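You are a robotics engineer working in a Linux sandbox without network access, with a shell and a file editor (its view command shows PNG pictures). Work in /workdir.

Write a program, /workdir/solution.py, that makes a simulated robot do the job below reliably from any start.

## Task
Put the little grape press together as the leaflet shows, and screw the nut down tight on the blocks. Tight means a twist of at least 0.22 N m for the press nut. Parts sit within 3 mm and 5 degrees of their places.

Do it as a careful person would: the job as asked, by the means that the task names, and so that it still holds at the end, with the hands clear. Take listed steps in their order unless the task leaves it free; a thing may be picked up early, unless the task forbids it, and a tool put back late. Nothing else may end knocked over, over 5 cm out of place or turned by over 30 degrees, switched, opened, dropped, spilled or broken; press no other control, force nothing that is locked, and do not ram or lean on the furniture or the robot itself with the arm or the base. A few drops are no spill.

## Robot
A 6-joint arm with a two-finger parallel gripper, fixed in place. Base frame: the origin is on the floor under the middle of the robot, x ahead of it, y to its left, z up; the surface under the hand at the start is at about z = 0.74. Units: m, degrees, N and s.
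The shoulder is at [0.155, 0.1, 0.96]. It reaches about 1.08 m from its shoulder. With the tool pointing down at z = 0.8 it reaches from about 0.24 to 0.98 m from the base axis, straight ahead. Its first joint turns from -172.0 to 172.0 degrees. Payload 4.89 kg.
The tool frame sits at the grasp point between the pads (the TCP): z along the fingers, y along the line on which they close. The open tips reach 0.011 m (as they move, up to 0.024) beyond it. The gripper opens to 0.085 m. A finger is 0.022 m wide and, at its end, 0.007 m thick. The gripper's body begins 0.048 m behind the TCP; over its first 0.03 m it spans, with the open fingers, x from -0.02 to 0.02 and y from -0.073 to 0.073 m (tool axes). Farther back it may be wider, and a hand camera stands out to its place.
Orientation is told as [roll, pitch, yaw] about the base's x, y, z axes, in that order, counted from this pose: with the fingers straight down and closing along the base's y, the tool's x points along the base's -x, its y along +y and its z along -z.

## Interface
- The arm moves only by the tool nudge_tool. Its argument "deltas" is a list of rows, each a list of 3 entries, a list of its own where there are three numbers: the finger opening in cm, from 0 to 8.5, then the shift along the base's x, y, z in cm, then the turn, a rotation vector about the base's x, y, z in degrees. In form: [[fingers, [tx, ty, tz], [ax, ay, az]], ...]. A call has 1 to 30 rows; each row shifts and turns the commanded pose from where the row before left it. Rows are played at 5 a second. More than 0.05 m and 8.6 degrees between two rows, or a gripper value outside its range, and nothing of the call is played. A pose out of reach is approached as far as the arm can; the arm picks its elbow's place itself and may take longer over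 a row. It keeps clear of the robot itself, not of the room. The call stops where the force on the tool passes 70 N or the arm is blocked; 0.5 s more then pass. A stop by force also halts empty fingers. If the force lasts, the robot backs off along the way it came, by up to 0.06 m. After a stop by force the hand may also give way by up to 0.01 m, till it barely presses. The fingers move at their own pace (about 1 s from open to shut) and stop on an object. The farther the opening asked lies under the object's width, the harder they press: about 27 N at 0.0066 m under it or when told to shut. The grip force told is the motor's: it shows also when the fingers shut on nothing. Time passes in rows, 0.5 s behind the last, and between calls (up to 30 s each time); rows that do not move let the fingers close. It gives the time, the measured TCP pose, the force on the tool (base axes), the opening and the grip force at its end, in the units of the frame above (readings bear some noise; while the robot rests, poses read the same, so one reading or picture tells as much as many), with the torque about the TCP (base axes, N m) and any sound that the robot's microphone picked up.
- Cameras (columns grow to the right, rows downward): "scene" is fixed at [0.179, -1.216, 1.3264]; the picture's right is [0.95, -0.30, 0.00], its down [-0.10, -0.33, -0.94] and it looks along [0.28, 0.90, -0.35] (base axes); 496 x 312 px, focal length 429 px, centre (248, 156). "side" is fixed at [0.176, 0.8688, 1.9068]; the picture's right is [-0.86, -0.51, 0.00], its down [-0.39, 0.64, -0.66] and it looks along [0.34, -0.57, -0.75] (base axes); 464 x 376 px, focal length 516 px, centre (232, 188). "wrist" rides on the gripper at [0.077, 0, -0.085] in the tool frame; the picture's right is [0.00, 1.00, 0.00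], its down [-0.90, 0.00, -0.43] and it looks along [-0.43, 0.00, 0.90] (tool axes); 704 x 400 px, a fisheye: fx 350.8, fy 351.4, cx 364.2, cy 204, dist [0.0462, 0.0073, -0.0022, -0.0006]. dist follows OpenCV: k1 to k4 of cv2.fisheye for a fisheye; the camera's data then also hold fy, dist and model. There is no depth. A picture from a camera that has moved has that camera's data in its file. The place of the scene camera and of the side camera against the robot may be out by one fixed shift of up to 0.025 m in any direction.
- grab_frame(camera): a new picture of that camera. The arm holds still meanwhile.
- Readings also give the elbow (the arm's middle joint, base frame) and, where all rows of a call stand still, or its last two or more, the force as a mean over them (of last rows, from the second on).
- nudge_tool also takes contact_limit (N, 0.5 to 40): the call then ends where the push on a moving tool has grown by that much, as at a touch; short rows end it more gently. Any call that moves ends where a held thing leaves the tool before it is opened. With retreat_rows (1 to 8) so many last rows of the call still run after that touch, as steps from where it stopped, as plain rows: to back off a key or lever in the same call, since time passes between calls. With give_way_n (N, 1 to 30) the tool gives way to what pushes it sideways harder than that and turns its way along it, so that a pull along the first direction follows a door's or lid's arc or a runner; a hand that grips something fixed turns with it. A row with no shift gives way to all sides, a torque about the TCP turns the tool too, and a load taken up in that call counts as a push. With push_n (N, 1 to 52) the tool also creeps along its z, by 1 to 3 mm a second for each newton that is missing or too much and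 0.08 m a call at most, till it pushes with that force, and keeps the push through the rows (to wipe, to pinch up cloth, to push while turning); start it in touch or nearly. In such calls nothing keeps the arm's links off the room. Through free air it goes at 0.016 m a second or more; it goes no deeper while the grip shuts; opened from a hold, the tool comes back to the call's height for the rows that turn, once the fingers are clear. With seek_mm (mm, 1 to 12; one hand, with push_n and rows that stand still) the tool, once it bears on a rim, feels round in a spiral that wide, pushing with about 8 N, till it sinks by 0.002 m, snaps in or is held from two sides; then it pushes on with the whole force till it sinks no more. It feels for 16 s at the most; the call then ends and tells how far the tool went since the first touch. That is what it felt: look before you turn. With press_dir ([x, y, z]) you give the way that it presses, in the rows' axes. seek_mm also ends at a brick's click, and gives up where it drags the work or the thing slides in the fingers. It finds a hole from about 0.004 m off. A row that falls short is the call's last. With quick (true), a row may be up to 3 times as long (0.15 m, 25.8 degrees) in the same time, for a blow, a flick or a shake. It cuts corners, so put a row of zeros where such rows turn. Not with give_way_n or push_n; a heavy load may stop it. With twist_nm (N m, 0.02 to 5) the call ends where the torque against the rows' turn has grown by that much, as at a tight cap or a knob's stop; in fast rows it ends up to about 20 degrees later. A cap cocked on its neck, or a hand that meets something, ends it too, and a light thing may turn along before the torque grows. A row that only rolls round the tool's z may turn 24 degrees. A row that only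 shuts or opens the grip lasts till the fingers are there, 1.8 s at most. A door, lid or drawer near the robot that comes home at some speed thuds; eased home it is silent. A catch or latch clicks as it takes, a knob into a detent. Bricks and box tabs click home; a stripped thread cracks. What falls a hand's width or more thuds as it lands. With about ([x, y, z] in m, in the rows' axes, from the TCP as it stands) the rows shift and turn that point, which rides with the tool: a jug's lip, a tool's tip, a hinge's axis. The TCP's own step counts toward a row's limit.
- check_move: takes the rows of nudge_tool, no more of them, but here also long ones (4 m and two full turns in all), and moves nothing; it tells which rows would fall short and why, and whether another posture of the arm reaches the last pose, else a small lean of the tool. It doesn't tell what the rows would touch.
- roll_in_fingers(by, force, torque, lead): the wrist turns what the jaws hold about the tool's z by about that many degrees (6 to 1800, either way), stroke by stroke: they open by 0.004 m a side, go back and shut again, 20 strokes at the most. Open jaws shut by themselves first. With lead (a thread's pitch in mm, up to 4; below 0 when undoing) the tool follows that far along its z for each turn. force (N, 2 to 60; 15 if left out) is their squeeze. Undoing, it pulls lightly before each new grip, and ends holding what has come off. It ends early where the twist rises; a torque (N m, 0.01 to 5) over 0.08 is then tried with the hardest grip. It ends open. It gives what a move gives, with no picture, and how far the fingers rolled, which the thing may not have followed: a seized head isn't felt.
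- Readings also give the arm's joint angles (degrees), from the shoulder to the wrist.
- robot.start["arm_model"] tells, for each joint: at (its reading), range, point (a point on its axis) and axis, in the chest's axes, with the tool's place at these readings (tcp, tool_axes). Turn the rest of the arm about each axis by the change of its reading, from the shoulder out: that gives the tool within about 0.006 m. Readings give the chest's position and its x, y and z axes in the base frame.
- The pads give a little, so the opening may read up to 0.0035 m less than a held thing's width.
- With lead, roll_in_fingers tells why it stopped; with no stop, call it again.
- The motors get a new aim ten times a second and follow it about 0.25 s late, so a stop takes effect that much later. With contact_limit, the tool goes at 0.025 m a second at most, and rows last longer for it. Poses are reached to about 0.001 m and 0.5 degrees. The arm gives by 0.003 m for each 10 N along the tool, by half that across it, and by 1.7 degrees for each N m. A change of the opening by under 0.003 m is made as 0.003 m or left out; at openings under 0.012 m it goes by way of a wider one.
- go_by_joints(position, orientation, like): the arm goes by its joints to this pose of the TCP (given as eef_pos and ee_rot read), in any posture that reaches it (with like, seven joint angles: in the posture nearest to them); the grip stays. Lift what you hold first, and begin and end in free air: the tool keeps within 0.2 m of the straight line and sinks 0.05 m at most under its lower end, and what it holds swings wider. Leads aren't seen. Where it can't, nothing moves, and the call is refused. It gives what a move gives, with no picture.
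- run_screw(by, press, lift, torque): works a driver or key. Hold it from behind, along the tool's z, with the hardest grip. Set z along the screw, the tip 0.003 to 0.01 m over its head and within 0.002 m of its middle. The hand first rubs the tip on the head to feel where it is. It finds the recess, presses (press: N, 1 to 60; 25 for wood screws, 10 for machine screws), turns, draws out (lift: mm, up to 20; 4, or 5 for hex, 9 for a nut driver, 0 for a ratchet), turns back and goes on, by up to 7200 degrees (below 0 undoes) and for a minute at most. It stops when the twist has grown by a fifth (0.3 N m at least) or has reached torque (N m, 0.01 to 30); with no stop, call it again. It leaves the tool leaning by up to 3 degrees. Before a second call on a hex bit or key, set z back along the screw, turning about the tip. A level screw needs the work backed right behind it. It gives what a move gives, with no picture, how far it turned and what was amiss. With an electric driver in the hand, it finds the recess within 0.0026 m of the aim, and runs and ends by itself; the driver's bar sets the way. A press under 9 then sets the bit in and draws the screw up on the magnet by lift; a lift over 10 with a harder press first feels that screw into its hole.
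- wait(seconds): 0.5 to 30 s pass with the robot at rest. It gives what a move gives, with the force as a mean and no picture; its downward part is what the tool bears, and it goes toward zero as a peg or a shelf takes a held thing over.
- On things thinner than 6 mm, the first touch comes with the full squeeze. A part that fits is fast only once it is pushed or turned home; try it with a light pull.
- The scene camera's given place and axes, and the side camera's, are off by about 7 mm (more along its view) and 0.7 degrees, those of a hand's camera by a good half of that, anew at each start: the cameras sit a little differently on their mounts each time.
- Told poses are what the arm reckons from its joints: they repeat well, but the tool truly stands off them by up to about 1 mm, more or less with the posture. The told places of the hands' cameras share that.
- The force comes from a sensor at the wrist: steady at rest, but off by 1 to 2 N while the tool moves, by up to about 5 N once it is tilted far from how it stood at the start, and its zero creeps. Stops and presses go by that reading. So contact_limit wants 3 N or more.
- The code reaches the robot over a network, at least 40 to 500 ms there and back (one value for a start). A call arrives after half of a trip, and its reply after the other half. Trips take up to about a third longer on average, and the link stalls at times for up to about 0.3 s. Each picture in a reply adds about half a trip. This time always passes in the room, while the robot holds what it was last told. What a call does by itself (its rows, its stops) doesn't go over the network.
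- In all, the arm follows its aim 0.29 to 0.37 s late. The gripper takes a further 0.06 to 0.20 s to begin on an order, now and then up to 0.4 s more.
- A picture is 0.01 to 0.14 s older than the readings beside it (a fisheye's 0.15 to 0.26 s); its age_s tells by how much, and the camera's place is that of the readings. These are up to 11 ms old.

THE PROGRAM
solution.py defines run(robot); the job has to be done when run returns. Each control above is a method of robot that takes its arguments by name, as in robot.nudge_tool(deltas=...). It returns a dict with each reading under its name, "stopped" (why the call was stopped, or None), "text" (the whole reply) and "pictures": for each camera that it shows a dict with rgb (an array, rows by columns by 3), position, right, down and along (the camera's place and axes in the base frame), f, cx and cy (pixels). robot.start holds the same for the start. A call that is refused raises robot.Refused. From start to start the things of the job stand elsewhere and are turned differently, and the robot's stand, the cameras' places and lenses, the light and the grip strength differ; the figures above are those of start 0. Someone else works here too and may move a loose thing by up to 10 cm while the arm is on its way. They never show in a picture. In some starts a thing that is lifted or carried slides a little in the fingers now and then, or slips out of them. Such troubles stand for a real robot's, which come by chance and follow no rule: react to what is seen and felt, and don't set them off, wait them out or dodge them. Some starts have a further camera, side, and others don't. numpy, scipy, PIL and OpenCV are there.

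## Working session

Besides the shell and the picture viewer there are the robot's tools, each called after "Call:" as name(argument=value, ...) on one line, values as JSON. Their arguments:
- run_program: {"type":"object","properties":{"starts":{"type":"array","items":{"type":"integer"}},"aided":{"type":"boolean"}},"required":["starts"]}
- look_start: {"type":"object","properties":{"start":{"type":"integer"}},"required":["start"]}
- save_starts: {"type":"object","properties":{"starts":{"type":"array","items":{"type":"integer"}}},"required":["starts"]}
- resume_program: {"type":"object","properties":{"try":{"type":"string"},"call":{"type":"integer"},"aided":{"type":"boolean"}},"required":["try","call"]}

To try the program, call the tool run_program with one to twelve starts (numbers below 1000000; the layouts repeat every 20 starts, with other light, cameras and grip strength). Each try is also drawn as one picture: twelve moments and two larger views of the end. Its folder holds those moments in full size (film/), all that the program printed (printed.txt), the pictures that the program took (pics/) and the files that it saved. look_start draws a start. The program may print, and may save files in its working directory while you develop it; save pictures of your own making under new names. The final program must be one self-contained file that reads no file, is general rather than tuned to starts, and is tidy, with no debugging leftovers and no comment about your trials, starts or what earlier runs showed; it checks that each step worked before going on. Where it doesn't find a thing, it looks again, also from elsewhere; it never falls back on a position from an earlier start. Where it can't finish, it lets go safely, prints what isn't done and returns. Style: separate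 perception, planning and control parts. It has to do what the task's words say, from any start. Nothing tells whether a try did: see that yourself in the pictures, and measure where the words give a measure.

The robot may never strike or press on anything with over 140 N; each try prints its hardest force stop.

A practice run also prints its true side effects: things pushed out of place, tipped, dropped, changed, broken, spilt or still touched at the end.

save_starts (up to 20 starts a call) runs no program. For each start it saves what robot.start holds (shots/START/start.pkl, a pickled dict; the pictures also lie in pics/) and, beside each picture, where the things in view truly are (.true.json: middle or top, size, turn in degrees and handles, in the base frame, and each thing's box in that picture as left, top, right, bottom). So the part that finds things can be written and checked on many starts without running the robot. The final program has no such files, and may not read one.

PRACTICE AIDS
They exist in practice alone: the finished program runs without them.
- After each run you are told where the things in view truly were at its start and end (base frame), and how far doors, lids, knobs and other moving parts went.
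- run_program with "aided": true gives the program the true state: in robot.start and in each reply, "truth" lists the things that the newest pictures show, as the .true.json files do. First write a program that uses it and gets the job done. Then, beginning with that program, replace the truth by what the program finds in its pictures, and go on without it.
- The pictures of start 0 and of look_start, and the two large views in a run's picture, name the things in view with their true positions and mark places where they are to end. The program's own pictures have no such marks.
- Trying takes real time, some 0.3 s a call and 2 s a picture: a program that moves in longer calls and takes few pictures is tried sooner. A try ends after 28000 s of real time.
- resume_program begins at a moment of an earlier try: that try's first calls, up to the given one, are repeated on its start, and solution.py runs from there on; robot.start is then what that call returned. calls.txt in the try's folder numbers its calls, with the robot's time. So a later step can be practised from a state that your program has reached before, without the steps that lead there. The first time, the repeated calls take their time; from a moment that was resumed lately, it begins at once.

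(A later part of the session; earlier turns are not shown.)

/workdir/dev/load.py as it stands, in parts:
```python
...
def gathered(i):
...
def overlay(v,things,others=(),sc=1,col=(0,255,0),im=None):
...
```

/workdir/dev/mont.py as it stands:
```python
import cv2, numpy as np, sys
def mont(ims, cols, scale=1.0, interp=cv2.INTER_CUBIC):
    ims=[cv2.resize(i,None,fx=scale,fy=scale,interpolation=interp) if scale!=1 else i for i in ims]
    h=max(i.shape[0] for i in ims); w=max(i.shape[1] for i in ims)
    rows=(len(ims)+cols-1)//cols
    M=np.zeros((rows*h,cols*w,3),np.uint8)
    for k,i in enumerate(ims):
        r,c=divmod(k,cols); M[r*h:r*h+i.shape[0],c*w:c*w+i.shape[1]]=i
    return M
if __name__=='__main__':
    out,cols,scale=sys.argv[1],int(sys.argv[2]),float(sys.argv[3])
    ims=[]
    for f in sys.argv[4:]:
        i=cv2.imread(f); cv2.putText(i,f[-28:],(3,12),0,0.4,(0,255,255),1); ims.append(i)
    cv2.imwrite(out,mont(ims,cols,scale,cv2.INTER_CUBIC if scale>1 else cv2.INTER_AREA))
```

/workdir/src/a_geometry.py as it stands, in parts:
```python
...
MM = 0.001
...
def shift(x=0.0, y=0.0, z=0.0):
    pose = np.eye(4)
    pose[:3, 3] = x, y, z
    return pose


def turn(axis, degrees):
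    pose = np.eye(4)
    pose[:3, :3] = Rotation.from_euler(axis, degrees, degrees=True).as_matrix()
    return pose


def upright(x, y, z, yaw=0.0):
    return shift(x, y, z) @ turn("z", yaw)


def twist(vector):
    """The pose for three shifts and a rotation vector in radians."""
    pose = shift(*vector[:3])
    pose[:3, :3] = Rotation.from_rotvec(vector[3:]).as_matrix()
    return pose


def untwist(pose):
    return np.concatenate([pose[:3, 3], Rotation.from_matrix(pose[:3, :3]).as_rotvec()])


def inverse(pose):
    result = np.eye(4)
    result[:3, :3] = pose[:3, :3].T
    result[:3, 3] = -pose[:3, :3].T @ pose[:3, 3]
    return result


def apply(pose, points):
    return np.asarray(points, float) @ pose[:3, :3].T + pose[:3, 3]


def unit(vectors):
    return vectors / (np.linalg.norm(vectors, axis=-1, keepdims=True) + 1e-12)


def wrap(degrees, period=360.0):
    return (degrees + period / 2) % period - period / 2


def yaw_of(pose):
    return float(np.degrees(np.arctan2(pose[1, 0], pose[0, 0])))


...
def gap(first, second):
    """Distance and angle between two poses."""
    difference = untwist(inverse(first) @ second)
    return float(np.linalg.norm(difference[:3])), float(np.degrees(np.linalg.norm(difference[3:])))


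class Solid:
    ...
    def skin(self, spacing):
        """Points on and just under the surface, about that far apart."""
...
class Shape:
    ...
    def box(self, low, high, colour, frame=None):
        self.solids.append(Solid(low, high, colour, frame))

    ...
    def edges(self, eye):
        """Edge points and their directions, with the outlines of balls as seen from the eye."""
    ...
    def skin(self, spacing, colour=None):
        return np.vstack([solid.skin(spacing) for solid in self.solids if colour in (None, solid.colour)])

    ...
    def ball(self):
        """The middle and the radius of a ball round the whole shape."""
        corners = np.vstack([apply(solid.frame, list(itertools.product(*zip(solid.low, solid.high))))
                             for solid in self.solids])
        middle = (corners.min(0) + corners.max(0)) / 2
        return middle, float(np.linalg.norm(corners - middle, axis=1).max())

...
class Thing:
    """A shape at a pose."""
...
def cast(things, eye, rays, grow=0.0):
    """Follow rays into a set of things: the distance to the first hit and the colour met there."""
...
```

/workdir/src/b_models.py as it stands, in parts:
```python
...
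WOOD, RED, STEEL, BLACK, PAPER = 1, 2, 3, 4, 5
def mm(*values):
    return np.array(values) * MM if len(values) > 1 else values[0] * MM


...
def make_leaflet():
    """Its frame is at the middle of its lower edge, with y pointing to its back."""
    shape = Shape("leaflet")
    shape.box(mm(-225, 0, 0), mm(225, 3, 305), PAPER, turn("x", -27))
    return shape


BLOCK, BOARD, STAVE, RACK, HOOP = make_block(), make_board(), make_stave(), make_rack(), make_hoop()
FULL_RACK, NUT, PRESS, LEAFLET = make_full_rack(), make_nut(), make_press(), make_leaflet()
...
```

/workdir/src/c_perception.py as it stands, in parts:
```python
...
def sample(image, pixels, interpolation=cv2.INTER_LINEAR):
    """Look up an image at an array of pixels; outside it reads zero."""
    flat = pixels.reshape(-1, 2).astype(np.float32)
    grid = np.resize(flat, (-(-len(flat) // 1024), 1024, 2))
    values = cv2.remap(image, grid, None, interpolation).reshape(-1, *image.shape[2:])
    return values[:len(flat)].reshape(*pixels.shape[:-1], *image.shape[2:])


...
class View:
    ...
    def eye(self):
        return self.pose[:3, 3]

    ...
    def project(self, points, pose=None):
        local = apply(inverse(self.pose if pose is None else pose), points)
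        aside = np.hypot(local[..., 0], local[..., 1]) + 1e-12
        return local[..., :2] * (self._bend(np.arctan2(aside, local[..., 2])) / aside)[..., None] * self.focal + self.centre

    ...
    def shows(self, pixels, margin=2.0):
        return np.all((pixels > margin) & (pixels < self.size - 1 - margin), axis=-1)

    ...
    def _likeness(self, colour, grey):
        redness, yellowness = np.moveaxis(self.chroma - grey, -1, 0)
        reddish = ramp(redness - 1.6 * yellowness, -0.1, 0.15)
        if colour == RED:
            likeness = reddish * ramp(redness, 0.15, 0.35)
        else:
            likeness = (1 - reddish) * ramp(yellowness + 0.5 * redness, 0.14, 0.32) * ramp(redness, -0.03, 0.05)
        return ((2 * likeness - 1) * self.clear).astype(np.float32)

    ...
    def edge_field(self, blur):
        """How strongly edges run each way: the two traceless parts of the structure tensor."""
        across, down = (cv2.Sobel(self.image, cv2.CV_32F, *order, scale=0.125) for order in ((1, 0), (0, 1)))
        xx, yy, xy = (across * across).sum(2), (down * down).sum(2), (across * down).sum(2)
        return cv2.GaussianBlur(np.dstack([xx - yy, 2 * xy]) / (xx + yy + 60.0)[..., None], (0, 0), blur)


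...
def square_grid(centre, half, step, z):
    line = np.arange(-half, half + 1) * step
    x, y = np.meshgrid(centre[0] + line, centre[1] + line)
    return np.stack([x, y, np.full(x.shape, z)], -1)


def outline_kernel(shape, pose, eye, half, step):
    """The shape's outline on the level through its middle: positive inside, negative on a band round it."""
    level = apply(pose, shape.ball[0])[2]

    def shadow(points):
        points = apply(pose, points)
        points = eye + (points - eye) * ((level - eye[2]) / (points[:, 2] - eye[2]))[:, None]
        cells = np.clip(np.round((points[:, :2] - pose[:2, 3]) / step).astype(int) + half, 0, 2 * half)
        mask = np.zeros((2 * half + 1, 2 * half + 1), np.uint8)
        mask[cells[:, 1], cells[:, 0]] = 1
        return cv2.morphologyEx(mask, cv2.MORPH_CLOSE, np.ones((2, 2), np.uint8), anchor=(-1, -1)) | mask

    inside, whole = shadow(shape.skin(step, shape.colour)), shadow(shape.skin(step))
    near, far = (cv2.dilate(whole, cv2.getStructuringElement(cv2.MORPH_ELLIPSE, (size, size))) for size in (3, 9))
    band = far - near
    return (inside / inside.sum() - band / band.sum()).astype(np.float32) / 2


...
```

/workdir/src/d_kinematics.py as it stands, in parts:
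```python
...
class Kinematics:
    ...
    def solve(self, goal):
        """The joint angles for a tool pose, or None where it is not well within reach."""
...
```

View /workdir/tmp/v.png

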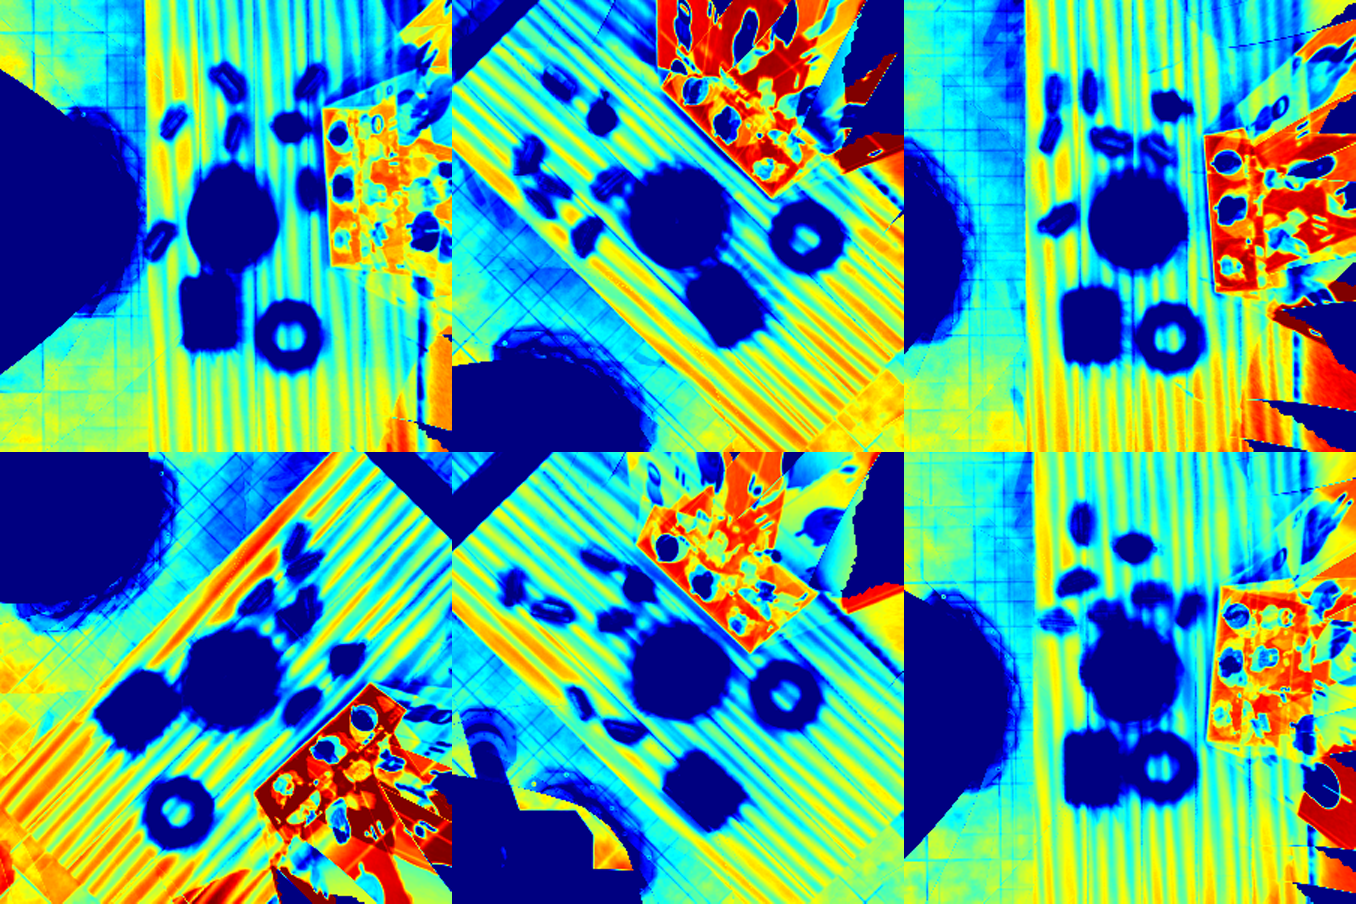

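```bash
cd /workdir; python3 - <<'E'
s=open('src/c_perception.py').read()
s=s[:s.index('def outline_kernel')]
s+='''def mosaic(views, images, grid):
    """Blend one image of each view on a level grid, favouring the views from straight above."""
    total, weights = 0.0, 1e-9
    for view, image in zip(views, images):
        pixels = view.project(grid)
        weight = sample(view.clear, pixels) * unit(view.eye - grid)[..., 2] ** 6
        total, weights = total + weight * sample(image, pixels), weights + weight
    return (total / weights).astype(np.float32)


def learn_grey(views, centre):
    """Take the colour cast from the bare table, which is most of what lies round the press."""
    grid = square_grid(centre, 30, 0.01, centre[2]).reshape(-1, 3)
    grid = grid[np.linalg.norm(grid - centre, axis=1) > 0.14]
    found = [sample(view.chroma, view.project(grid))[sample(view.clear, view.project(grid)) > 0.9] for view in views]
    found = np.vstack(found)
    grey = np.percentile(found, 35, axis=0)
    for _ in range(5):
        grey = found[np.linalg.norm(found - grey, axis=1) < 0.06].mean(0)
    views[0].optics.grey = grey.astype(np.float32)


def reddest_spot(view, base, level):
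    """Where, within the arm's reach, a view shows the largest red thing; None if there is none."""
    grid = square_grid(base, 100, 0.01, level)
    redness = ndimage.gaussian_filter(np.maximum(sample(view.likeness(RED), view.project(grid)), 0), 6)
    redness *= np.abs(np.linalg.norm(grid[..., :2] - base, axis=-1) - 0.65) < 0.35
    return grid.reshape(-1, 3)[redness.argmax()] if redness.max() > 0.3 else None


def find_leaflet(views, centre, facing):
    """The leaflet, from the white bar that its lower margin makes on the table; it faces the robot."""
    step, half = mm(4), 62
    grid = square_grid(centre, 190, step, centre[2])
    brightness = [view.image.min(2) / np.median(view.image.min(2)[view.clear > 0.9]) for view in views]
    picture = mosaic(views, brightness, grid)
    picture = np.clip(picture / np.median(picture[140:240, 140:240]), 0.9, 1.6)
    best = (0.05, None)
    for yaw in facing - 90 + np.arange(-70, 71, 2):
        x, y = np.moveaxis(apply(turn("z", -yaw), square_grid((0, 0), half, step, 0))[..., :2] / MM, -1, 0)
        zones = [(abs(x) < 210) & (y > 2) & (y < 16), (abs(x) < 210) & (y < -2) & (y > -20),
                 (abs(x - 232) < 10) & (abs(y - 8) < 12), (abs(x + 232) < 10) & (abs(y - 8) < 12)]
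        inside, *round_it = (cv2.filter2D(picture, -1, (zone / zone.sum()).astype(np.float32)) for zone in zones)
        score = (np.mean(round_it, 0) + np.max(round_it, 0)) / -2 + inside
        score[np.linalg.norm(grid - centre, axis=-1) > 0.5] = 0
        if score.max() > best[0]:
            best = score.max(), Thing(LEAFLET, upright(*grid.reshape(-1, 3)[score.argmax()], yaw))
    return best[1]


def cell_size(shape):
    return mm(2.0) if shape.ball[1] < mm(90) else mm(3.0)


def outline_kernel(shape, pose, eye):
    """The shape's outline on the level through its middle: positive inside, negative on a band round it."""
    step, middle = cell_size(shape), apply(pose, shape.ball[0])
    half = int(1.3 * shape.ball[1] / step) + 5

    def shadow(points):
        points = apply(pose, points)
        points = eye + (points - eye) * ((middle[2] - eye[2]) / (points[:, 2] - eye[2]))[:, None]
        cells = np.clip(np.round((points[:, :2] - middle[:2]) / step).astype(int) + half, 0, 2 * half)
        mask = np.zeros((2 * half + 1, 2 * half + 1), np.uint8)
        mask[cells[:, 1], cells[:, 0]] = 1
        return cv2.morphologyEx(mask, cv2.MORPH_CLOSE, np.ones((3, 3), np.uint8))

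    inside, whole = shadow(shape.skin(step, shape.colour)), shadow(shape.skin(step))
    band = cv2.dilate(whole, cv2.getStructuringElement(cv2.MORPH_ELLIPSE, (9, 9))) - whole
    return (inside / inside.sum() - band / band.sum()).astype(np.float32) / 2


def best_views(views, point, radius, count):
    """The views that show the surroundings of a point whole, near and from above."""
    ring = point + radius * np.array([(0, 0, 0), (1, 0, 0), (-1, 0, 0), (0, 1, 0), (0, -1, 0)])
    ranked = []
    for view in views:
        sight, shown = view.eye - point, sample(view.clear, view.project(ring)).mean()
        if shown > 0.7:
            ranked.append((shown ** 4 * unit(sight)[2] ** 2 / np.linalg.norm(sight), len(ranked), view))
    return [view for *_, view in sorted(ranked, reverse=True)[:count]]


def turned_on_spot(thing, degrees):
    return shift(*thing.middle) @ turn("z", degrees) @ shift(*-thing.middle) @ thing.pose


def match_outline(views, guess, spread, turns=range(0, 360, 10)):
    """Shift and turn a thing on the table till its outline fits best; gives it with its score, 1 at most."""
    shape, step = guess.shape, cell_size(guess.shape)
    views, slack = best_views(views, guess.middle, 0.6 * shape.ball[1], 3), int(spread / step)
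    best, flats = (guess, 0.0), None
    for degrees in turns if views else ():
        pose = turned_on_spot(guess, degrees)
        kernels = [outline_kernel(shape, pose, view.eye) for view in views]
        if flats is None:
            grid = square_grid(guess.middle, len(kernels[0]) // 2 + slack, step, guess.middle[2])
            flats = [sample(view.likeness(shape.colour), view.project(grid)) for view in views]
        scores = np.mean([cv2.matchTemplate(flat, kernel, cv2.TM_CCORR) for flat, kernel in zip(flats, kernels)], 0)
        if scores.max() > best[1]:
            row, column = np.array(np.unravel_index(scores.argmax(), scores.shape)) - slack
            best = Thing(shape, shift(column * step, row * step) @ pose), float(scores.max())
    return best


def find_outlines(views, model, centre, radius, count):
    """The likeliest places, within a radius, for things that rest like the model: (thing, score) pairs."""
    shape, step = model.shape, cell_size(model.shape)
    grid = square_grid(centre, int((radius + shape.ball[1]) / step), step, model.middle[2])
    above = model.middle + (0, 0, 1.0)
    kernel = np.mean([outline_kernel(shape, turned_on_spot(model, angle), above) for angle in range(0, 360, 30)], 0)
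    picture = mosaic(views, [(view.likeness(shape.colour) + 1) * view.clear for view in views], grid)
    promise = cv2.filter2D(picture, -1, kernel) * (np.linalg.norm(grid[..., :2] - centre[:2], axis=-1) < radius)
    peaks = (promise == ndimage.maximum_filter(promise, int(mm(36) / step))) & (promise > 0.1)
    spots = grid[peaks][np.argsort(-promise[peaks])[:count]]
    return [match_outline(views, Thing(shape, shift(*(spot - model.middle)) @ model.pose), mm(24)) for spot in spots]


def overlap(first, second):
    """Whether one thing reaches well into the other."""
    if np.linalg.norm(first.middle - second.middle) > first.shape.ball[1] + second.shape.ball[1]:
        return False
    return second.distance(apply(first.pose, first.shape.skin(mm(6)))).min() < mm(-3.5)


def pick_distinct(matches, wanted, known, least=0.55):
    """The best matches that do not share a place, as many of each shape as are wanted."""
    found = []
    for thing, score in sorted(matches, key=lambda match: -match[1]):
        missing = wanted.count(thing.shape) > sum(other.shape is thing.shape for other in found)
        if score > least and missing and not any(overlap(thing, other) for other in found + known):
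            found.append(thing)
    return found


# ---- Measuring a thing by its edges -----------------------------------------------------

def freedom(x=0.0, y=0.0, z=0.0, roll=0.0, pitch=0.0, yaw=0.0):
    """How far a pose may be off along and about the axes of a frame, given in mm and degrees."""
    return np.concatenate([np.array([x, y, z]) * MM, np.radians([roll, pitch, yaw])]) + 1e-7


def displaced(thing, frame, step):
    return Thing(thing.shape, frame @ twist(step) @ inverse(frame) @ thing.pose)


def edges_in_view(view, thing, others, margin):
    """The thing's edge points that the view shows: in its frame, as pixels, and their normals in the picture."""
    local, tangents = thing.shape.edges(apply(inverse(thing.pose), view.eye))
    points, tangents = apply(thing.pose, local), tangents @ thing.pose[:3, :3].T
    pixels, rays = view.project(points), unit(points - view.eye)
    distance = np.linalg.norm(points - view.eye, axis=1)
    shown = view.shows(pixels, margin + 2) & (np.linalg.norm(np.cross(rays, tangents), axis=1) > 0.25)
    shown &= cast([thing] + others, view.eye, rays, mm(-0.7))[0] > distance
    shown &= cast(view.hand, view.eye, rays, mm(0.5))[0] > distance
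    along = unit(view.project(points + 1e-4 * tangents) - pixels)
    return local[shown], pixels[shown], np.stack([-along[:, 1], along[:, 0]], 1)[shown]


def match_edges(view, thing, others, reach):
    """Look across each shown edge point, up to so many pixels, for the edge in the picture."""
    local, pixels, normals = edges_in_view(view, thing, others, reach)
    if not len(local):
        return local, pixels, normals, 0
    offsets = np.arange(-reach - 1, reach + 1.01, 0.5)
    across = pixels[:, None] + offsets[None, :, None] * normals[:, None]
    along = np.stack([normals[:, 1], -normals[:, 0]], 1)[:, None]
    profile = np.mean([sample(view.image, across + aside * along, cv2.INTER_CUBIC) for aside in (-1.5, 0, 1.5)], 0)
    slope = np.linalg.norm(profile[:, 2:] - profile[:, :-2], axis=2)
    before, here, after, offsets = slope[:, :-2], slope[:, 1:-1], slope[:, 2:], offsets[2:-2]
    merit = ((here > before) & (here >= after) & (here > 4)) * np.sqrt(here) * np.exp(-(offsets / reach) ** 2)
    rows = np.flatnonzero(merit.max(1) > 0)
    peak = merit[rows].argmax(1)
    before, here, after = before[rows, peak], here[rows, peak], after[rows, peak]
    found = offsets[peak] + 0.25 * (before - after) / (before - 2 * here + after - 1e-9)
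    return local[rows], pixels[rows] + found[:, None] * normals[rows], normals[rows], len(local)


def least_misfit(misfit, spread, start, tolerance):
    """Robust Gauss-Newton steps on a misfit in pixels, held near zero by each unknown's spread."""
    step = start.copy()
    for _ in range(3):
        residual = misfit(step)
        slopes = np.stack([(misfit(step + 1e-6 * axis) - residual) / 1e-6 if free > 1e-6 else 0 * residual
                           for axis, free in zip(np.eye(len(step)), spread)], 1)
        weighted = slopes.T / (1 + (residual / tolerance) ** 2) ** 1.5
        step -= np.linalg.solve(weighted @ slopes + np.diag(spread ** -2.0), weighted @ residual + step / spread ** 2)
    return step


def lock_on(views, thing, others, frame, spread):
    """Try many poses, ever closer together, for the one whose edges lie best on those in the pictures."""
    shown = [edges_in_view(view, thing, others, 0) for view in views]
    random, centre = np.random.default_rng(0), np.zeros(6)
    for narrowing, blur in ((1.0, 2.0), (0.4, 1.4), (0.15, 0.8)):
        steps = centre + narrowing * spread * random.normal(size=(400, 6))
        steps[0] = centre
        poses = np.array([displaced(thing, frame, step).pose for step in steps])
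        merit = -0.002 * ((steps / spread) ** 2).sum(1)
        for view, (local, _, normals) in zip(views, shown):
            if len(local) > 10:
                every = len(local) // 300 + 1
                points = np.einsum("kij,nj->kni", poses[:, :3, :3], local[::every]) + poses[:, None, :3, 3]
                x, y = normals[::every].T
                field = sample(view.edge_field(blur), view.project(points))
                merit += (field[..., 0] * (x * x - y * y) + field[..., 1] * 2 * x * y).mean(1) / len(views)
        centre = steps[merit.argmax()]
    return centre


def measure(views, thing, others, spread, frame=None, search=True):
    """Fit a thing's edges to the pictures, with the freedom given in a frame (else level, at its middle).

    Gives the thing as fitted and the share of its shown edge points that have an edge under them.
    """
    frame = upright(*thing.middle, yaw_of(thing.pose)) if frame is None else frame
    step = lock_on(views, thing, others, frame, spread) if search else np.zeros(6)
    for reach in (4, 3, 2, 2):
        matches = [match_edges(view, displaced(thing, frame, step), others, reach) for view in views]

        def misfit(step):
            pose = displaced(thing, frame, step).pose
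            return np.concatenate([((view.project(apply(pose, local)) - pixels) * normals).sum(1)
                                   for view, (local, pixels, normals, _) in zip(views, matches)])

        step = least_misfit(misfit, spread, step, reach / 5)
    support = np.sum(np.abs(misfit(step)) < 0.8) / max(sum(match[3] for match in matches), 30)
    return displaced(thing, frame, step), float(support)


def calibrate(views, press):
    """Find how the camera sits on the hand, from views of the press; gives the press and the edge support."""
    optics, frame = views[0].optics, press.pose
    spread = np.concatenate([freedom(20, 20, 5, 0, 0, 10), freedom(4, 4, 4, 0.5, 0.5, 0.5)])
    seen = [measure([view], match_outline([view], press, mm(15), [0])[0], [], freedom(2, 2, 4, 0, 0, 3))[0] for view in views]
    step = np.zeros(12)
    for reach in (3, 3, 2, 2):
        matches = [match_edges(view, thing, [], reach) for view, thing in zip(views, seen)]

        def misfit(step):
            pose, offset = displaced(press, frame, step[:6]).pose, twist(step[6:])
            return np.concatenate([((view.project(apply(pose, local), view.told @ offset) - pixels) * normals).sum(1)
                                   for view, (local, pixels, normals, _) in zip(views, matches)])

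        for tolerance in (8.0, 2.0, 0.5):
            step = least_misfit(misfit, spread, step, tolerance)
        optics.offset = twist(step[6:])
        seen = [displaced(press, frame, step[:6])] * len(views)
    return seen[0], float(np.sum(np.abs(misfit(step)) < 0.8) / max(sum(match[3] for match in matches), 30))


def colour_agreement(view, thing, others):
    """How well the thing's colour fills its outline and ends there: 1 at best, None if it is not in view."""
    outline = view.project(apply(thing.pose, thing.shape.skin(mm(6))))
    low, high = np.maximum(outline.min(0) - 14, 0), np.minimum(outline.max(0) + 14, view.size - 1)
    pixels = np.stack(np.meshgrid(np.arange(low[0], high[0], 2), np.arange(low[1], high[1], 2)), -1).reshape(-1, 2)
    if len(pixels) < 50:
        return None
    rays = view.rays(pixels)
    depth, colour = cast([thing], view.eye, rays, mm(-1))
    rest = cast(others + view.hand, view.eye, rays, mm(1.5))[0]
    inside = (depth < rest) & (colour == thing.shape.colour)
    band = np.isinf(cast([thing], view.eye, rays, mm(1))[0]) & np.isfinite(cast([thing], view.eye, rays, mm(7))[0])
    band &= np.isinf(rest)
    if inside.sum() < 25:
        return None
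    likeness = sample(view.likeness(thing.shape.colour), pixels)
    return float(likeness[inside].mean() - (likeness[band].mean() if band.sum() > 25 else -1.0)) / 2
'''
s=s.replace("        return ((2 * likeness - 1) * self.clear).astype(np.float32)","        return ((2 * likeness - 1) * self.clear).astype(np.float32)")
open('src/c_perception.py','w').write(s)
s=open('src/b_models.py').read()
s=s.replace("shape.box(mm(-225, 0, 0), mm(225, 3, 305), PAPER, turn(\"x\", -27))","shape.box(mm(-218, 0, 0), mm(218, 12, 305), PAPER, turn(\"x\", -27))")
open('src/b_models.py','w').write(s)
E
cat > dev/o_detect.py <<'E'
exec(open('/workdir/dev/load.py').read())
ims=[]
for i in map(int,sys.argv[1:]):
    V,T,o=gathered(i); t0=time.time(); c=T[PRESS][0][:3,3]+(.03,-.04,0)
    learn_grey(V['press'],c)
    m=find_outlines(V['press'][:2],Thing(PRESS,shift(0,0,.74)),c,.15,2); P,sc=max(m,key=lambda x:x[1]); e0=gap(P.pose,T[PRESS][0])
    P2=max((measure(V['press'][:1],Thing(PRESS,P.pose@turn('z',a)),[],freedom(3,3,4,0,0,5)) for a in(-12,0,12)),key=lambda x:x[1])
    P,sup=calibrate(V['press'],P2[0]); d=untwist(inverse(T[PRESS][0])@P.pose)
    print(i,'grey',o.grey.round(2),'press',round(sc,2),np.round(e0,3),round(P2[1],2),round(sup,2),(d[:3]*1e3).round(1),np.degrees(d[5]).round(1),'off',(untwist(o.offset)[:3]*1e3).round(1),np.degrees(untwist(o.offset)[3:]).round(2),round(time.time()-t0,1))
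    c=P.pose[:3,3]; S=V['survey']+V['press']; t0=time.time()
    L=find_leaflet(S,c,np.degrees(np.arctan2(c[1],c[0]-.06))); t1=time.time()
    M=[]
    for sh,n in((BLOCK,12),(BOARD,10),(NUT,4),(HOOP,3),(FULL_RACK,3)):
        m=find_outlines(S,Thing(sh,shift(0,0,c[2])),c,.72,n); M+=m; print('   ',sh.name,[round(x[1],2) for x in m])
    F=pick_distinct(M,[BLOCK]*4+[BOARD]*2+[NUT,HOOP,FULL_RACK],[P,L])
    for f in F:
        if f.shape in T:
            k=min(T[f.shape],key=lambda p:gap(p,f.pose)[0]); print('  ',f.shape.name[:5],round(gap(k,f.pose)[0]*1e3,1),round(wrap(yaw_of(k)-yaw_of(f.pose),180 if f.shape is BLOCK else 360)),end=';')
    print('  n',len(F),round(t1-t0,1),round(time.time()-t1,1))
    pickle.dump((o.offset,o.grey,P.pose,L.pose,[(f.shape.name,f.pose) for f in F]),open(f'/workdir/tmp/det{i}.pkl','wb'))
    v=best_views(V['survey'],c+(0,0,0),.2,1)[0]; im=overlay(v,F+[P]); 
    for p in v.project(apply(L.pose,LEAFLET.skin(.02))):
        cv2.circle(im,tuple(map(int,p)),1,(255,0,0))
    ims.append(im)
cv2.imwrite('/workdir/tmp/v.png',mont(ims,2,1))
E
python3 dev/o_detect.py 0 1 4 5
```

```text
0 grey [0.06 0.05] press 0.91 [0.007 4.   ] 0.84 0.87 [-0.1  0.1 -1.5] -0.3 off [ 2.3 -4.9  3.2] [0.08 0.36 0.15] 1.9
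    block [0.86, 0.53, 0.75, 0.78, 0.78, 0.52, 0.75, 0.49, 0.74, 0.51, 0.77, 0.51]
    half board [0.86, 0.83, 0.6, 0.59, 0.5, 0.51, 0.42, 0.4, 0.39, 0.42]
    nut [0.84, 0.46, 0.23, 0.23]
    hoop [0.84, 0.21, 0.13]
    rack of staves [0.84, 0.12, 0.17]
   half  2.0 -2;   block 2.7 -2;   half  1.8 -1;   block 2.0 0;   block 2.0 1;   block 2.1 0;  n 9 2.6 7.6
1 grey [0.06 0.09] press 0.91 [0.006 1.   ] 0.92 0.96 [-0.1 -0.2  0.3] 0.2 off [2.  2.  2.3] [ 0.01 -0.04  0.09] 1.7
    block [0.77, 0.82, 0.45, 0.42, 0.79, 0.74, 0.8, 0.53, 0.67, 0.54, 0.53, 0.52]
    half board [0.84, 0.86, 0.62, 0.62, 0.56, 0.52, 0.45, 0.44, 0.39, 0.39]
    nut [0.89, 0.16, 0.33, 0.23]
    hoop [0.86, 0.23, 0.13]
    rack of staves [0.9, 0.25, 0.21]
   half  1.0 -1;   half  1.0 -5;   block 0.9 2;   block 2.0 3;   block 0.9 -4;   block 0.9 -5;  n 9 2.4 7.5
4 grey [0.03 0.1 ] press 0.9 [0.004 1.   ] 0.98 0.95 [-0.9 -0.5  0.4] -0.5 off [2.8 2.1 5.1] [-0.08 -0.43  0.3 ] 1.8
    block [0.51, 0.8, 0.84, 0.8, 0.49, 0.78, 0.49, 0.0, 0.51, 0.44, 0.49, 0.53]
    half board [0.84, 0.83, 0.63, 0.6, 0.11, 0.35, 0.45, 0.45, 0.39, 0.4]
    nut [0.86, 0.34, 0.14, 0.13]
    hoop [0.83, 0.18, 0.15]
    rack of staves [0.83, 0.22, 0.0]
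   half  3.1 -4;   block 4.7 1;   half  2.2 3;   block 2.5 5;   block 1.2 0;   block 2.0 -3;  n 9 2.4 6.7
5 grey [0.01 0.08] press 0.92 [0.004 3.   ] 0.95 0.95 [-0.6  0.4 -0.5] -0.0 off [2.2 0.6 2.4] [-0.36  0.17  0.59] 1.8
    block [0.83, 0.82, 0.49, 0.78, 0.82, 0.5, 0.5, 0.18, 0.5, 0.45, 0.5, 0.44]
    half board [0.9, 0.87, 0.66, 0.67, 0.58, 0.64, 0.6, 0.33, 0.43, 0.37]
    nut [0.81, 0.17, 0.16, 0.17]
    hoop [0.85, 0.21, 0.18]
    rack of staves [0.84, 0.22, 0.13]
   half  2.2 3;   half  1.6 -2;   block 1.6 6;   block 1.8 1;   block 2.5 3;   block 1.8 0;  n 8 2.3 7.5
```

View /workdir/tmp/v.png

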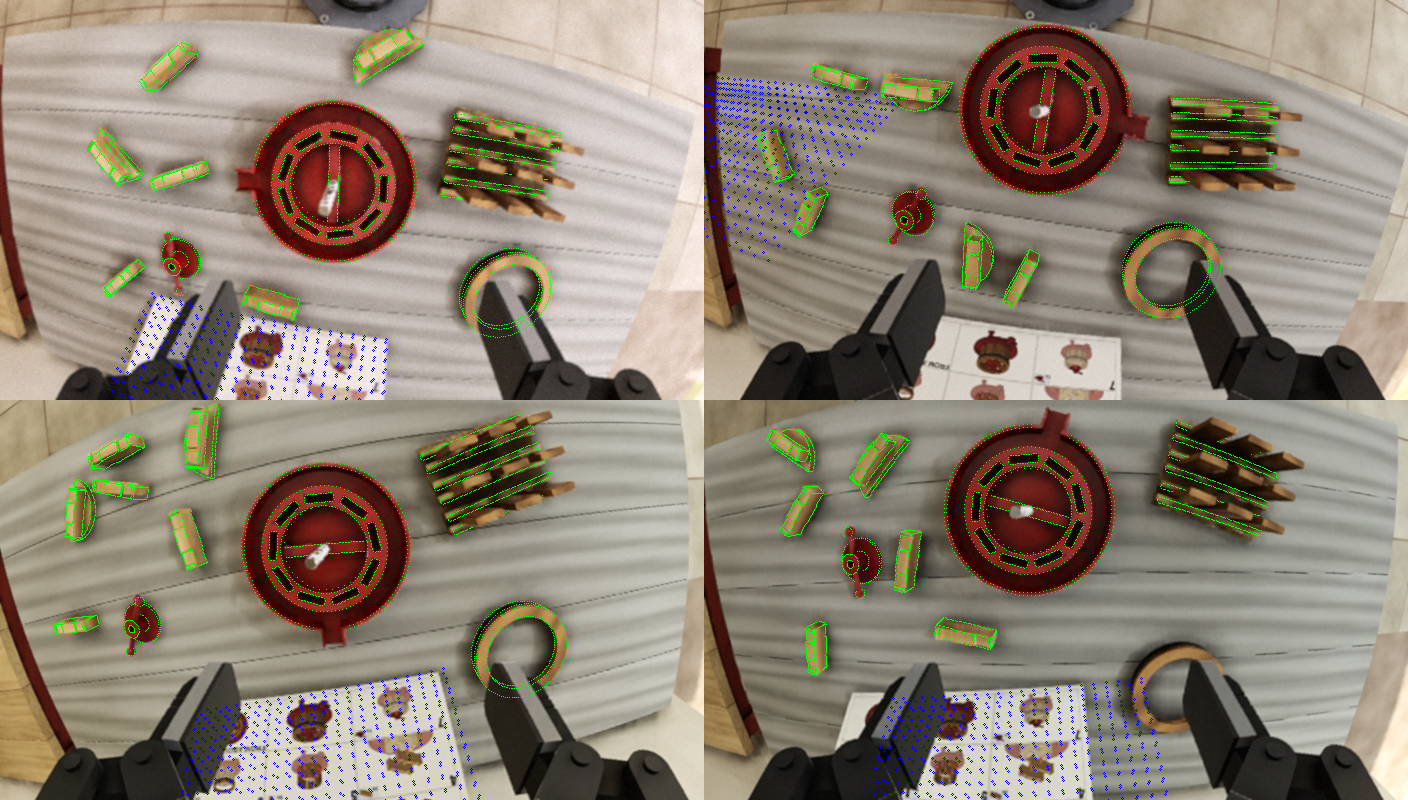

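```bash
cd /workdir; python3 - <<'E'
exec(open('/workdir/dev/load.py').read())
ims=[]
for i in (1,5,10):
    V,T,o=gathered(i); c=T[PRESS][0][:3,3]; views=V['survey']+V['press']
    grid = square_grid(c, 190, .004, c[2])
    brightness = [view.image.min(2) / np.median(view.image.min(2)[view.clear > 0.9]) for view in views]
    m = mosaic(views, brightness, grid); m=m/np.median(m[140:240, 140:240])
    ims.append(cv2.applyColorMap(np.clip((m-.6)*255,0,255).astype(np.uint8),cv2.COLORMAP_JET))
cv2.imwrite('tmp/v.png',mont(ims,3,1.3))
E
```

```text
(no output)
```

View /workdir/tmp/v.png

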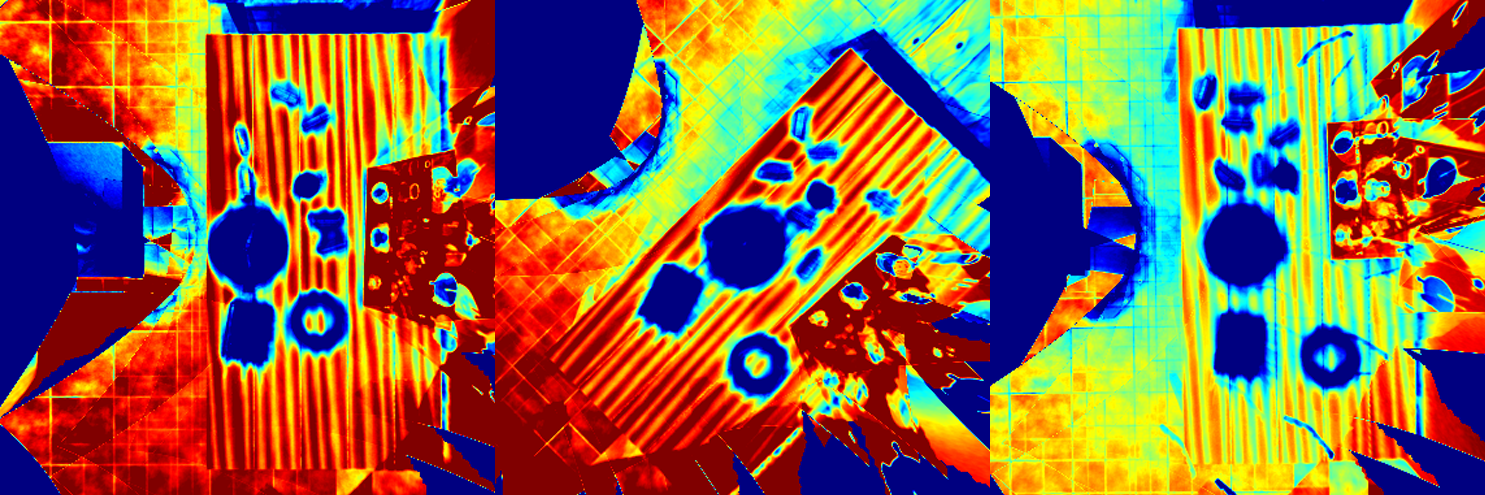

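```bash
cd /workdir; python3 - <<'E'
s=open('src/c_perception.py').read()
s=s.replace("picture = np.clip(picture / np.median(picture[140:240, 140:240]), 0.9, 1.6)","picture = np.clip(picture / np.percentile(picture[np.linalg.norm(grid - centre, axis=-1) < 0.25], 80), 0.92, 1.5)")
s=s.replace("    best = (0.05, None)\n","    best = (0.03, None)\n")
open('src/c_perception.py','w').write(s)
s=open('dev/o_detect.py').read()
s=s.replace("; print('   ',sh.name,[round(x[1],2) for x in m])","").replace("mont(ims,2,1)","mont(ims,3,.8,cv2.INTER_AREA)")
open('dev/o_detect.py','w').write(s)
E
python3 dev/o_detect.py 0 1 4 5 6 10 12 17 18
```

```text
0 grey [0.06 0.05] press 0.91 [0.007 4.   ] 0.84 0.87 [-0.1  0.1 -1.5] -0.3 off [ 2.3 -4.9  3.2] [0.08 0.36 0.15] 2.0
   half  2.0 -2;   block 2.7 -2;   half  1.8 -1;   block 2.0 0;   block 2.0 1;   block 2.1 0;  n 9 2.6 7.5
1 grey [0.06 0.09] press 0.91 [0.006 1.   ] 0.92 0.96 [-0.1 -0.2  0.3] 0.2 off [2.  2.  2.3] [ 0.01 -0.04  0.09] 1.6
   half  1.0 -1;   half  1.0 -5;   block 0.9 2;   block 2.0 3;   block 0.9 -4;   block 0.9 -5;  n 9 2.3 7.3
4 grey [0.03 0.1 ] press 0.9 [0.004 1.   ] 0.98 0.95 [-0.9 -0.5  0.4] -0.5 off [2.8 2.1 5.1] [-0.08 -0.43  0.3 ] 1.8
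   half  3.1 -4;   block 4.7 1;   half  2.2 3;   block 2.5 5;   block 1.2 0;   block 2.0 -3;  n 9 2.2 6.6
5 grey [0.01 0.08] press 0.92 [0.004 3.   ] 0.95 0.95 [-0.6  0.4 -0.5] -0.0 off [2.2 0.6 2.4] [-0.36  0.17  0.59] 1.8
   half  2.2 3;   half  1.6 -2;   block 1.6 6;   block 1.8 1;   block 2.5 3;   block 1.8 0;  n 9 2.2 7.3
6 grey [0.01 0.03] press 0.83 [6.00e-03 1.04e+02] 0.86 0.85 [ 0.9 -0.4 -2.1] -120.4 off [-1.5  0.8 -5.4] [0.08 0.2  0.03] 1.6
   block 2.4 2;   half  2.1 5;   half  2.1 -4;   block 2.2 -4;   block 2.3 -3;   block 2.9 5;  n 9 2.3 7.0
10 grey [0.01 0.04] press 0.91 [0.007 4.   ] 0.98 0.96 [-0.3 -0.2 -1.4] -0.7 off [ 5.7  1.1 -0.5] [0.34 0.33 0.11] 1.8
   half  2.5 -1;   half  1.6 -3;   block 1.5 3;   block 3.5 -2;   block 3.1 -2;   block 1.5 0;  n 9 2.3 7.7
12 grey [0.06 0.13] press 0.88 [0.006 1.   ] 0.97 0.95 [-0.1 -0.1 -1.1] 0.2 off [-2.  -2.2  6. ] [ 0.18 -0.3  -0.1 ] 1.9
   half  1.9 2;   half  1.2 4;   block 1.2 -3;   block 5.7 5;   block 7.4 2;  n 8 2.4 7.2
17 grey [0.01 0.05] press 0.9 [0.005 1.   ] 0.96 0.92 [ 0.1 -0.8 -1. ] -0.1 off [-0.3 -2.7 -3.5] [-0.01 -0.13  0.2 ] 1.6
   half  1.9 3;   block 1.4 0;   half  1.3 4;   block 2.0 -2;   block 1.7 -4;   block 1.8 -2;  n 9 2.3 7.0
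18 grey [0.02 0.07] press 0.88 [2.e-03 3.e+00] 0.98 0.96 [-0.1  1.1 -1. ] -0.1 off [0.2 0.3 7.3] [-0.51 -0.03 -0.52] 1.9
   block 1.0 0;   half  2.6 0;   half  3.3 2;   block 2.6 -3;  n 7 2.3 6.8
```

View /workdir/tmp/v.png

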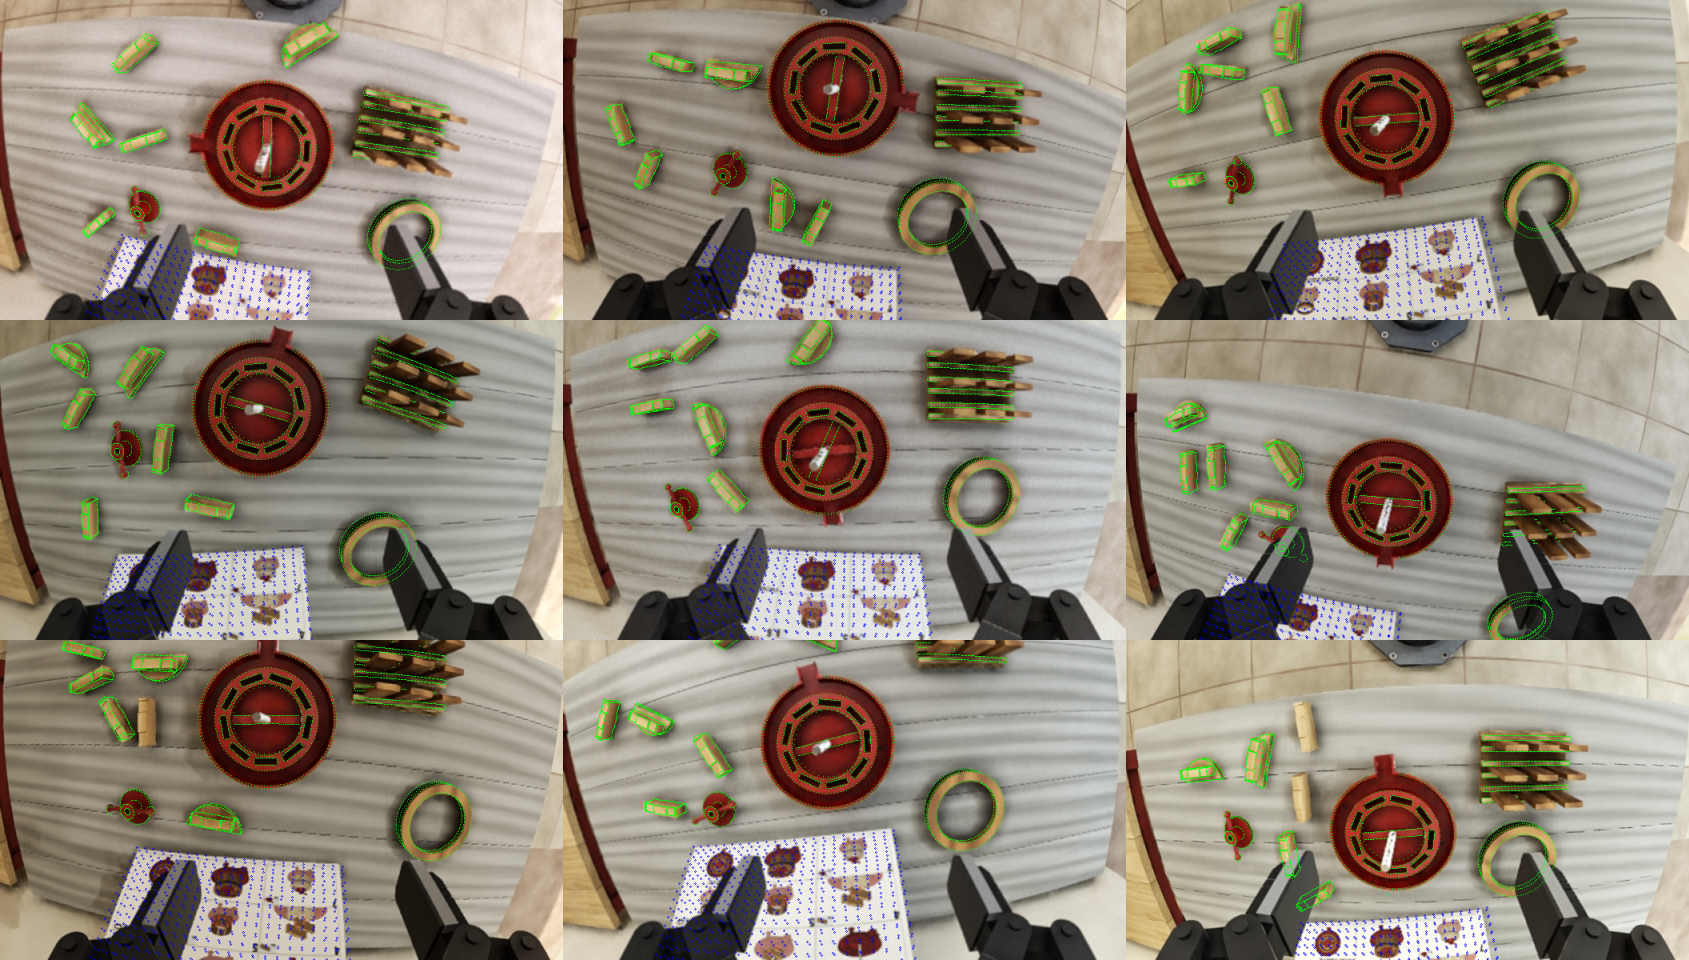

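```bash
cd /workdir; python3 - <<'E'
exec(open('/workdir/dev/load.py').read())
ims=[]
for i in (12,18):
    V,T,o=gathered(i); o.offset,o.grey,P,L,F=pickle.load(open(f'tmp/det{i}.pkl','rb'))
    S=V['survey']+V['press']
    for p in T[BLOCK]:
        th=Thing(BLOCK,p); print(i,round(match_outline(S,th,.02)[1],2),[ (sample(v.image,v.project(apply(p,[(0,0,.038)])))[0].round().tolist(),(sample(v.chroma,v.project(apply(p,[(0,0,.038)])))[0]-o.grey).astype(float).round(2).tolist()) for v in best_views(S,th.middle,.03,2)])
    v=best_views(V['survey'],P[:3,3],.2,1)[0]
    ims+=[v.rgb[:,:,::-1],cv2.cvtColor(((v.likeness(WOOD)+1)*127).astype(np.uint8),cv2.COLOR_GRAY2BGR)]
    m=find_outlines(S,Thing(BLOCK,shift(0,0,.74)),P[:3,3],.72,24); print([(round(x[1],2),*(x[0].middle[:2].round(2).tolist())) for x in m])
cv2.imwrite('tmp/v.png',mont(ims,2,1))
E
```

```text
12 0.73 [([169.0, 136.0, 81.0], [0.15, 0.36]), ([180.0, 145.0, 89.0], [0.15, 0.33])]
12 0.85 [([197.0, 161.0, 99.0], [0.14, 0.33]), ([175.0, 143.0, 88.0], [0.14, 0.33])]
12 0.88 [([184.0, 143.0, 81.0], [0.18, 0.41]), ([187.0, 146.0, 83.0], [0.18, 0.41])]
12 0.69 [([193.0, 156.0, 95.0], [0.14, 0.34]), ([172.0, 138.0, 84.0], [0.14, 0.35])]
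[(0.16, 1.13, 0.77), (0.83, 0.69, 0.09), (0.58, 0.71, 0.53), (0.46, 0.59, 0.25), (0.73, 0.72, 0.16), (0.46, 0.45, 0.82), (0.53, 0.35, 0.75), (0.31, 0.77, 0.65), (0.52, 0.43, 0.76), (0.59, 0.72, 0.26), (0.52, 0.43, 0.76), (0.53, 0.35, 0.75), (0.52, 0.32, 0.79), (0.5, 0.32, 0.82), (0.43, 0.39, 0.87), (0.46, 0.34, 0.86), (0.46, 0.43, 0.86), (0.73, 0.68, 0.31), (0.72, 0.71, 0.16), (0.22, 0.87, 0.55), (0.39, 0.21, 0.57), (0.4, 0.27, 0.47), (0.31, 0.24, 0.61), (0.38, 0.35, 0.5)]
18 0.73 [([225.0, 202.0, 149.0], [0.09, 0.22]), ([218.0, 196.0, 146.0], [0.09, 0.21])]
18 0.79 [([220.0, 193.0, 132.0], [0.11, 0.29]), ([204.0, 180.0, 125.0], [0.1, 0.28])]
18 0.87 [([190.0, 160.0, 98.0], [0.15, 0.39]), ([208.0, 174.0, 107.0], [0.16, 0.39])]
18 0.61 [([214.0, 193.0, 143.0], [0.09, 0.21]), ([254.0, 230.0, 170.0], [0.08, 0.22])]
[(0.33, 1.36, -0.3), (0.87, 0.82, -0.25), (0.43, 0.53, -0.32), (0.77, 0.72, -0.29), (0.42, 0.52, -0.46), (0.52, 0.79, 0.12), (0.65, 0.72, -0.29), (0.52, 0.8, 0.21), (0.51, 0.71, 0.11), (0.52, 0.76, 0.24), (0.53, 0.8, 0.21), (0.52, 0.75, 0.24), (0.54, 0.69, 0.14), (0.55, 0.69, 0.2), (0.52, 0.81, 0.17), (0.52, 0.79, 0.13), (0.74, 0.6, -0.24), (0.58, 1.24, 0.09), (0.64, 0.61, -0.24), (0.58, 0.59, -0.24), (0.44, 0.48, -0.22), (0.28, 0.94, -0.1), (0.58, 0.47, -0.22), (0.08, 1.25, -0.38)]
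```

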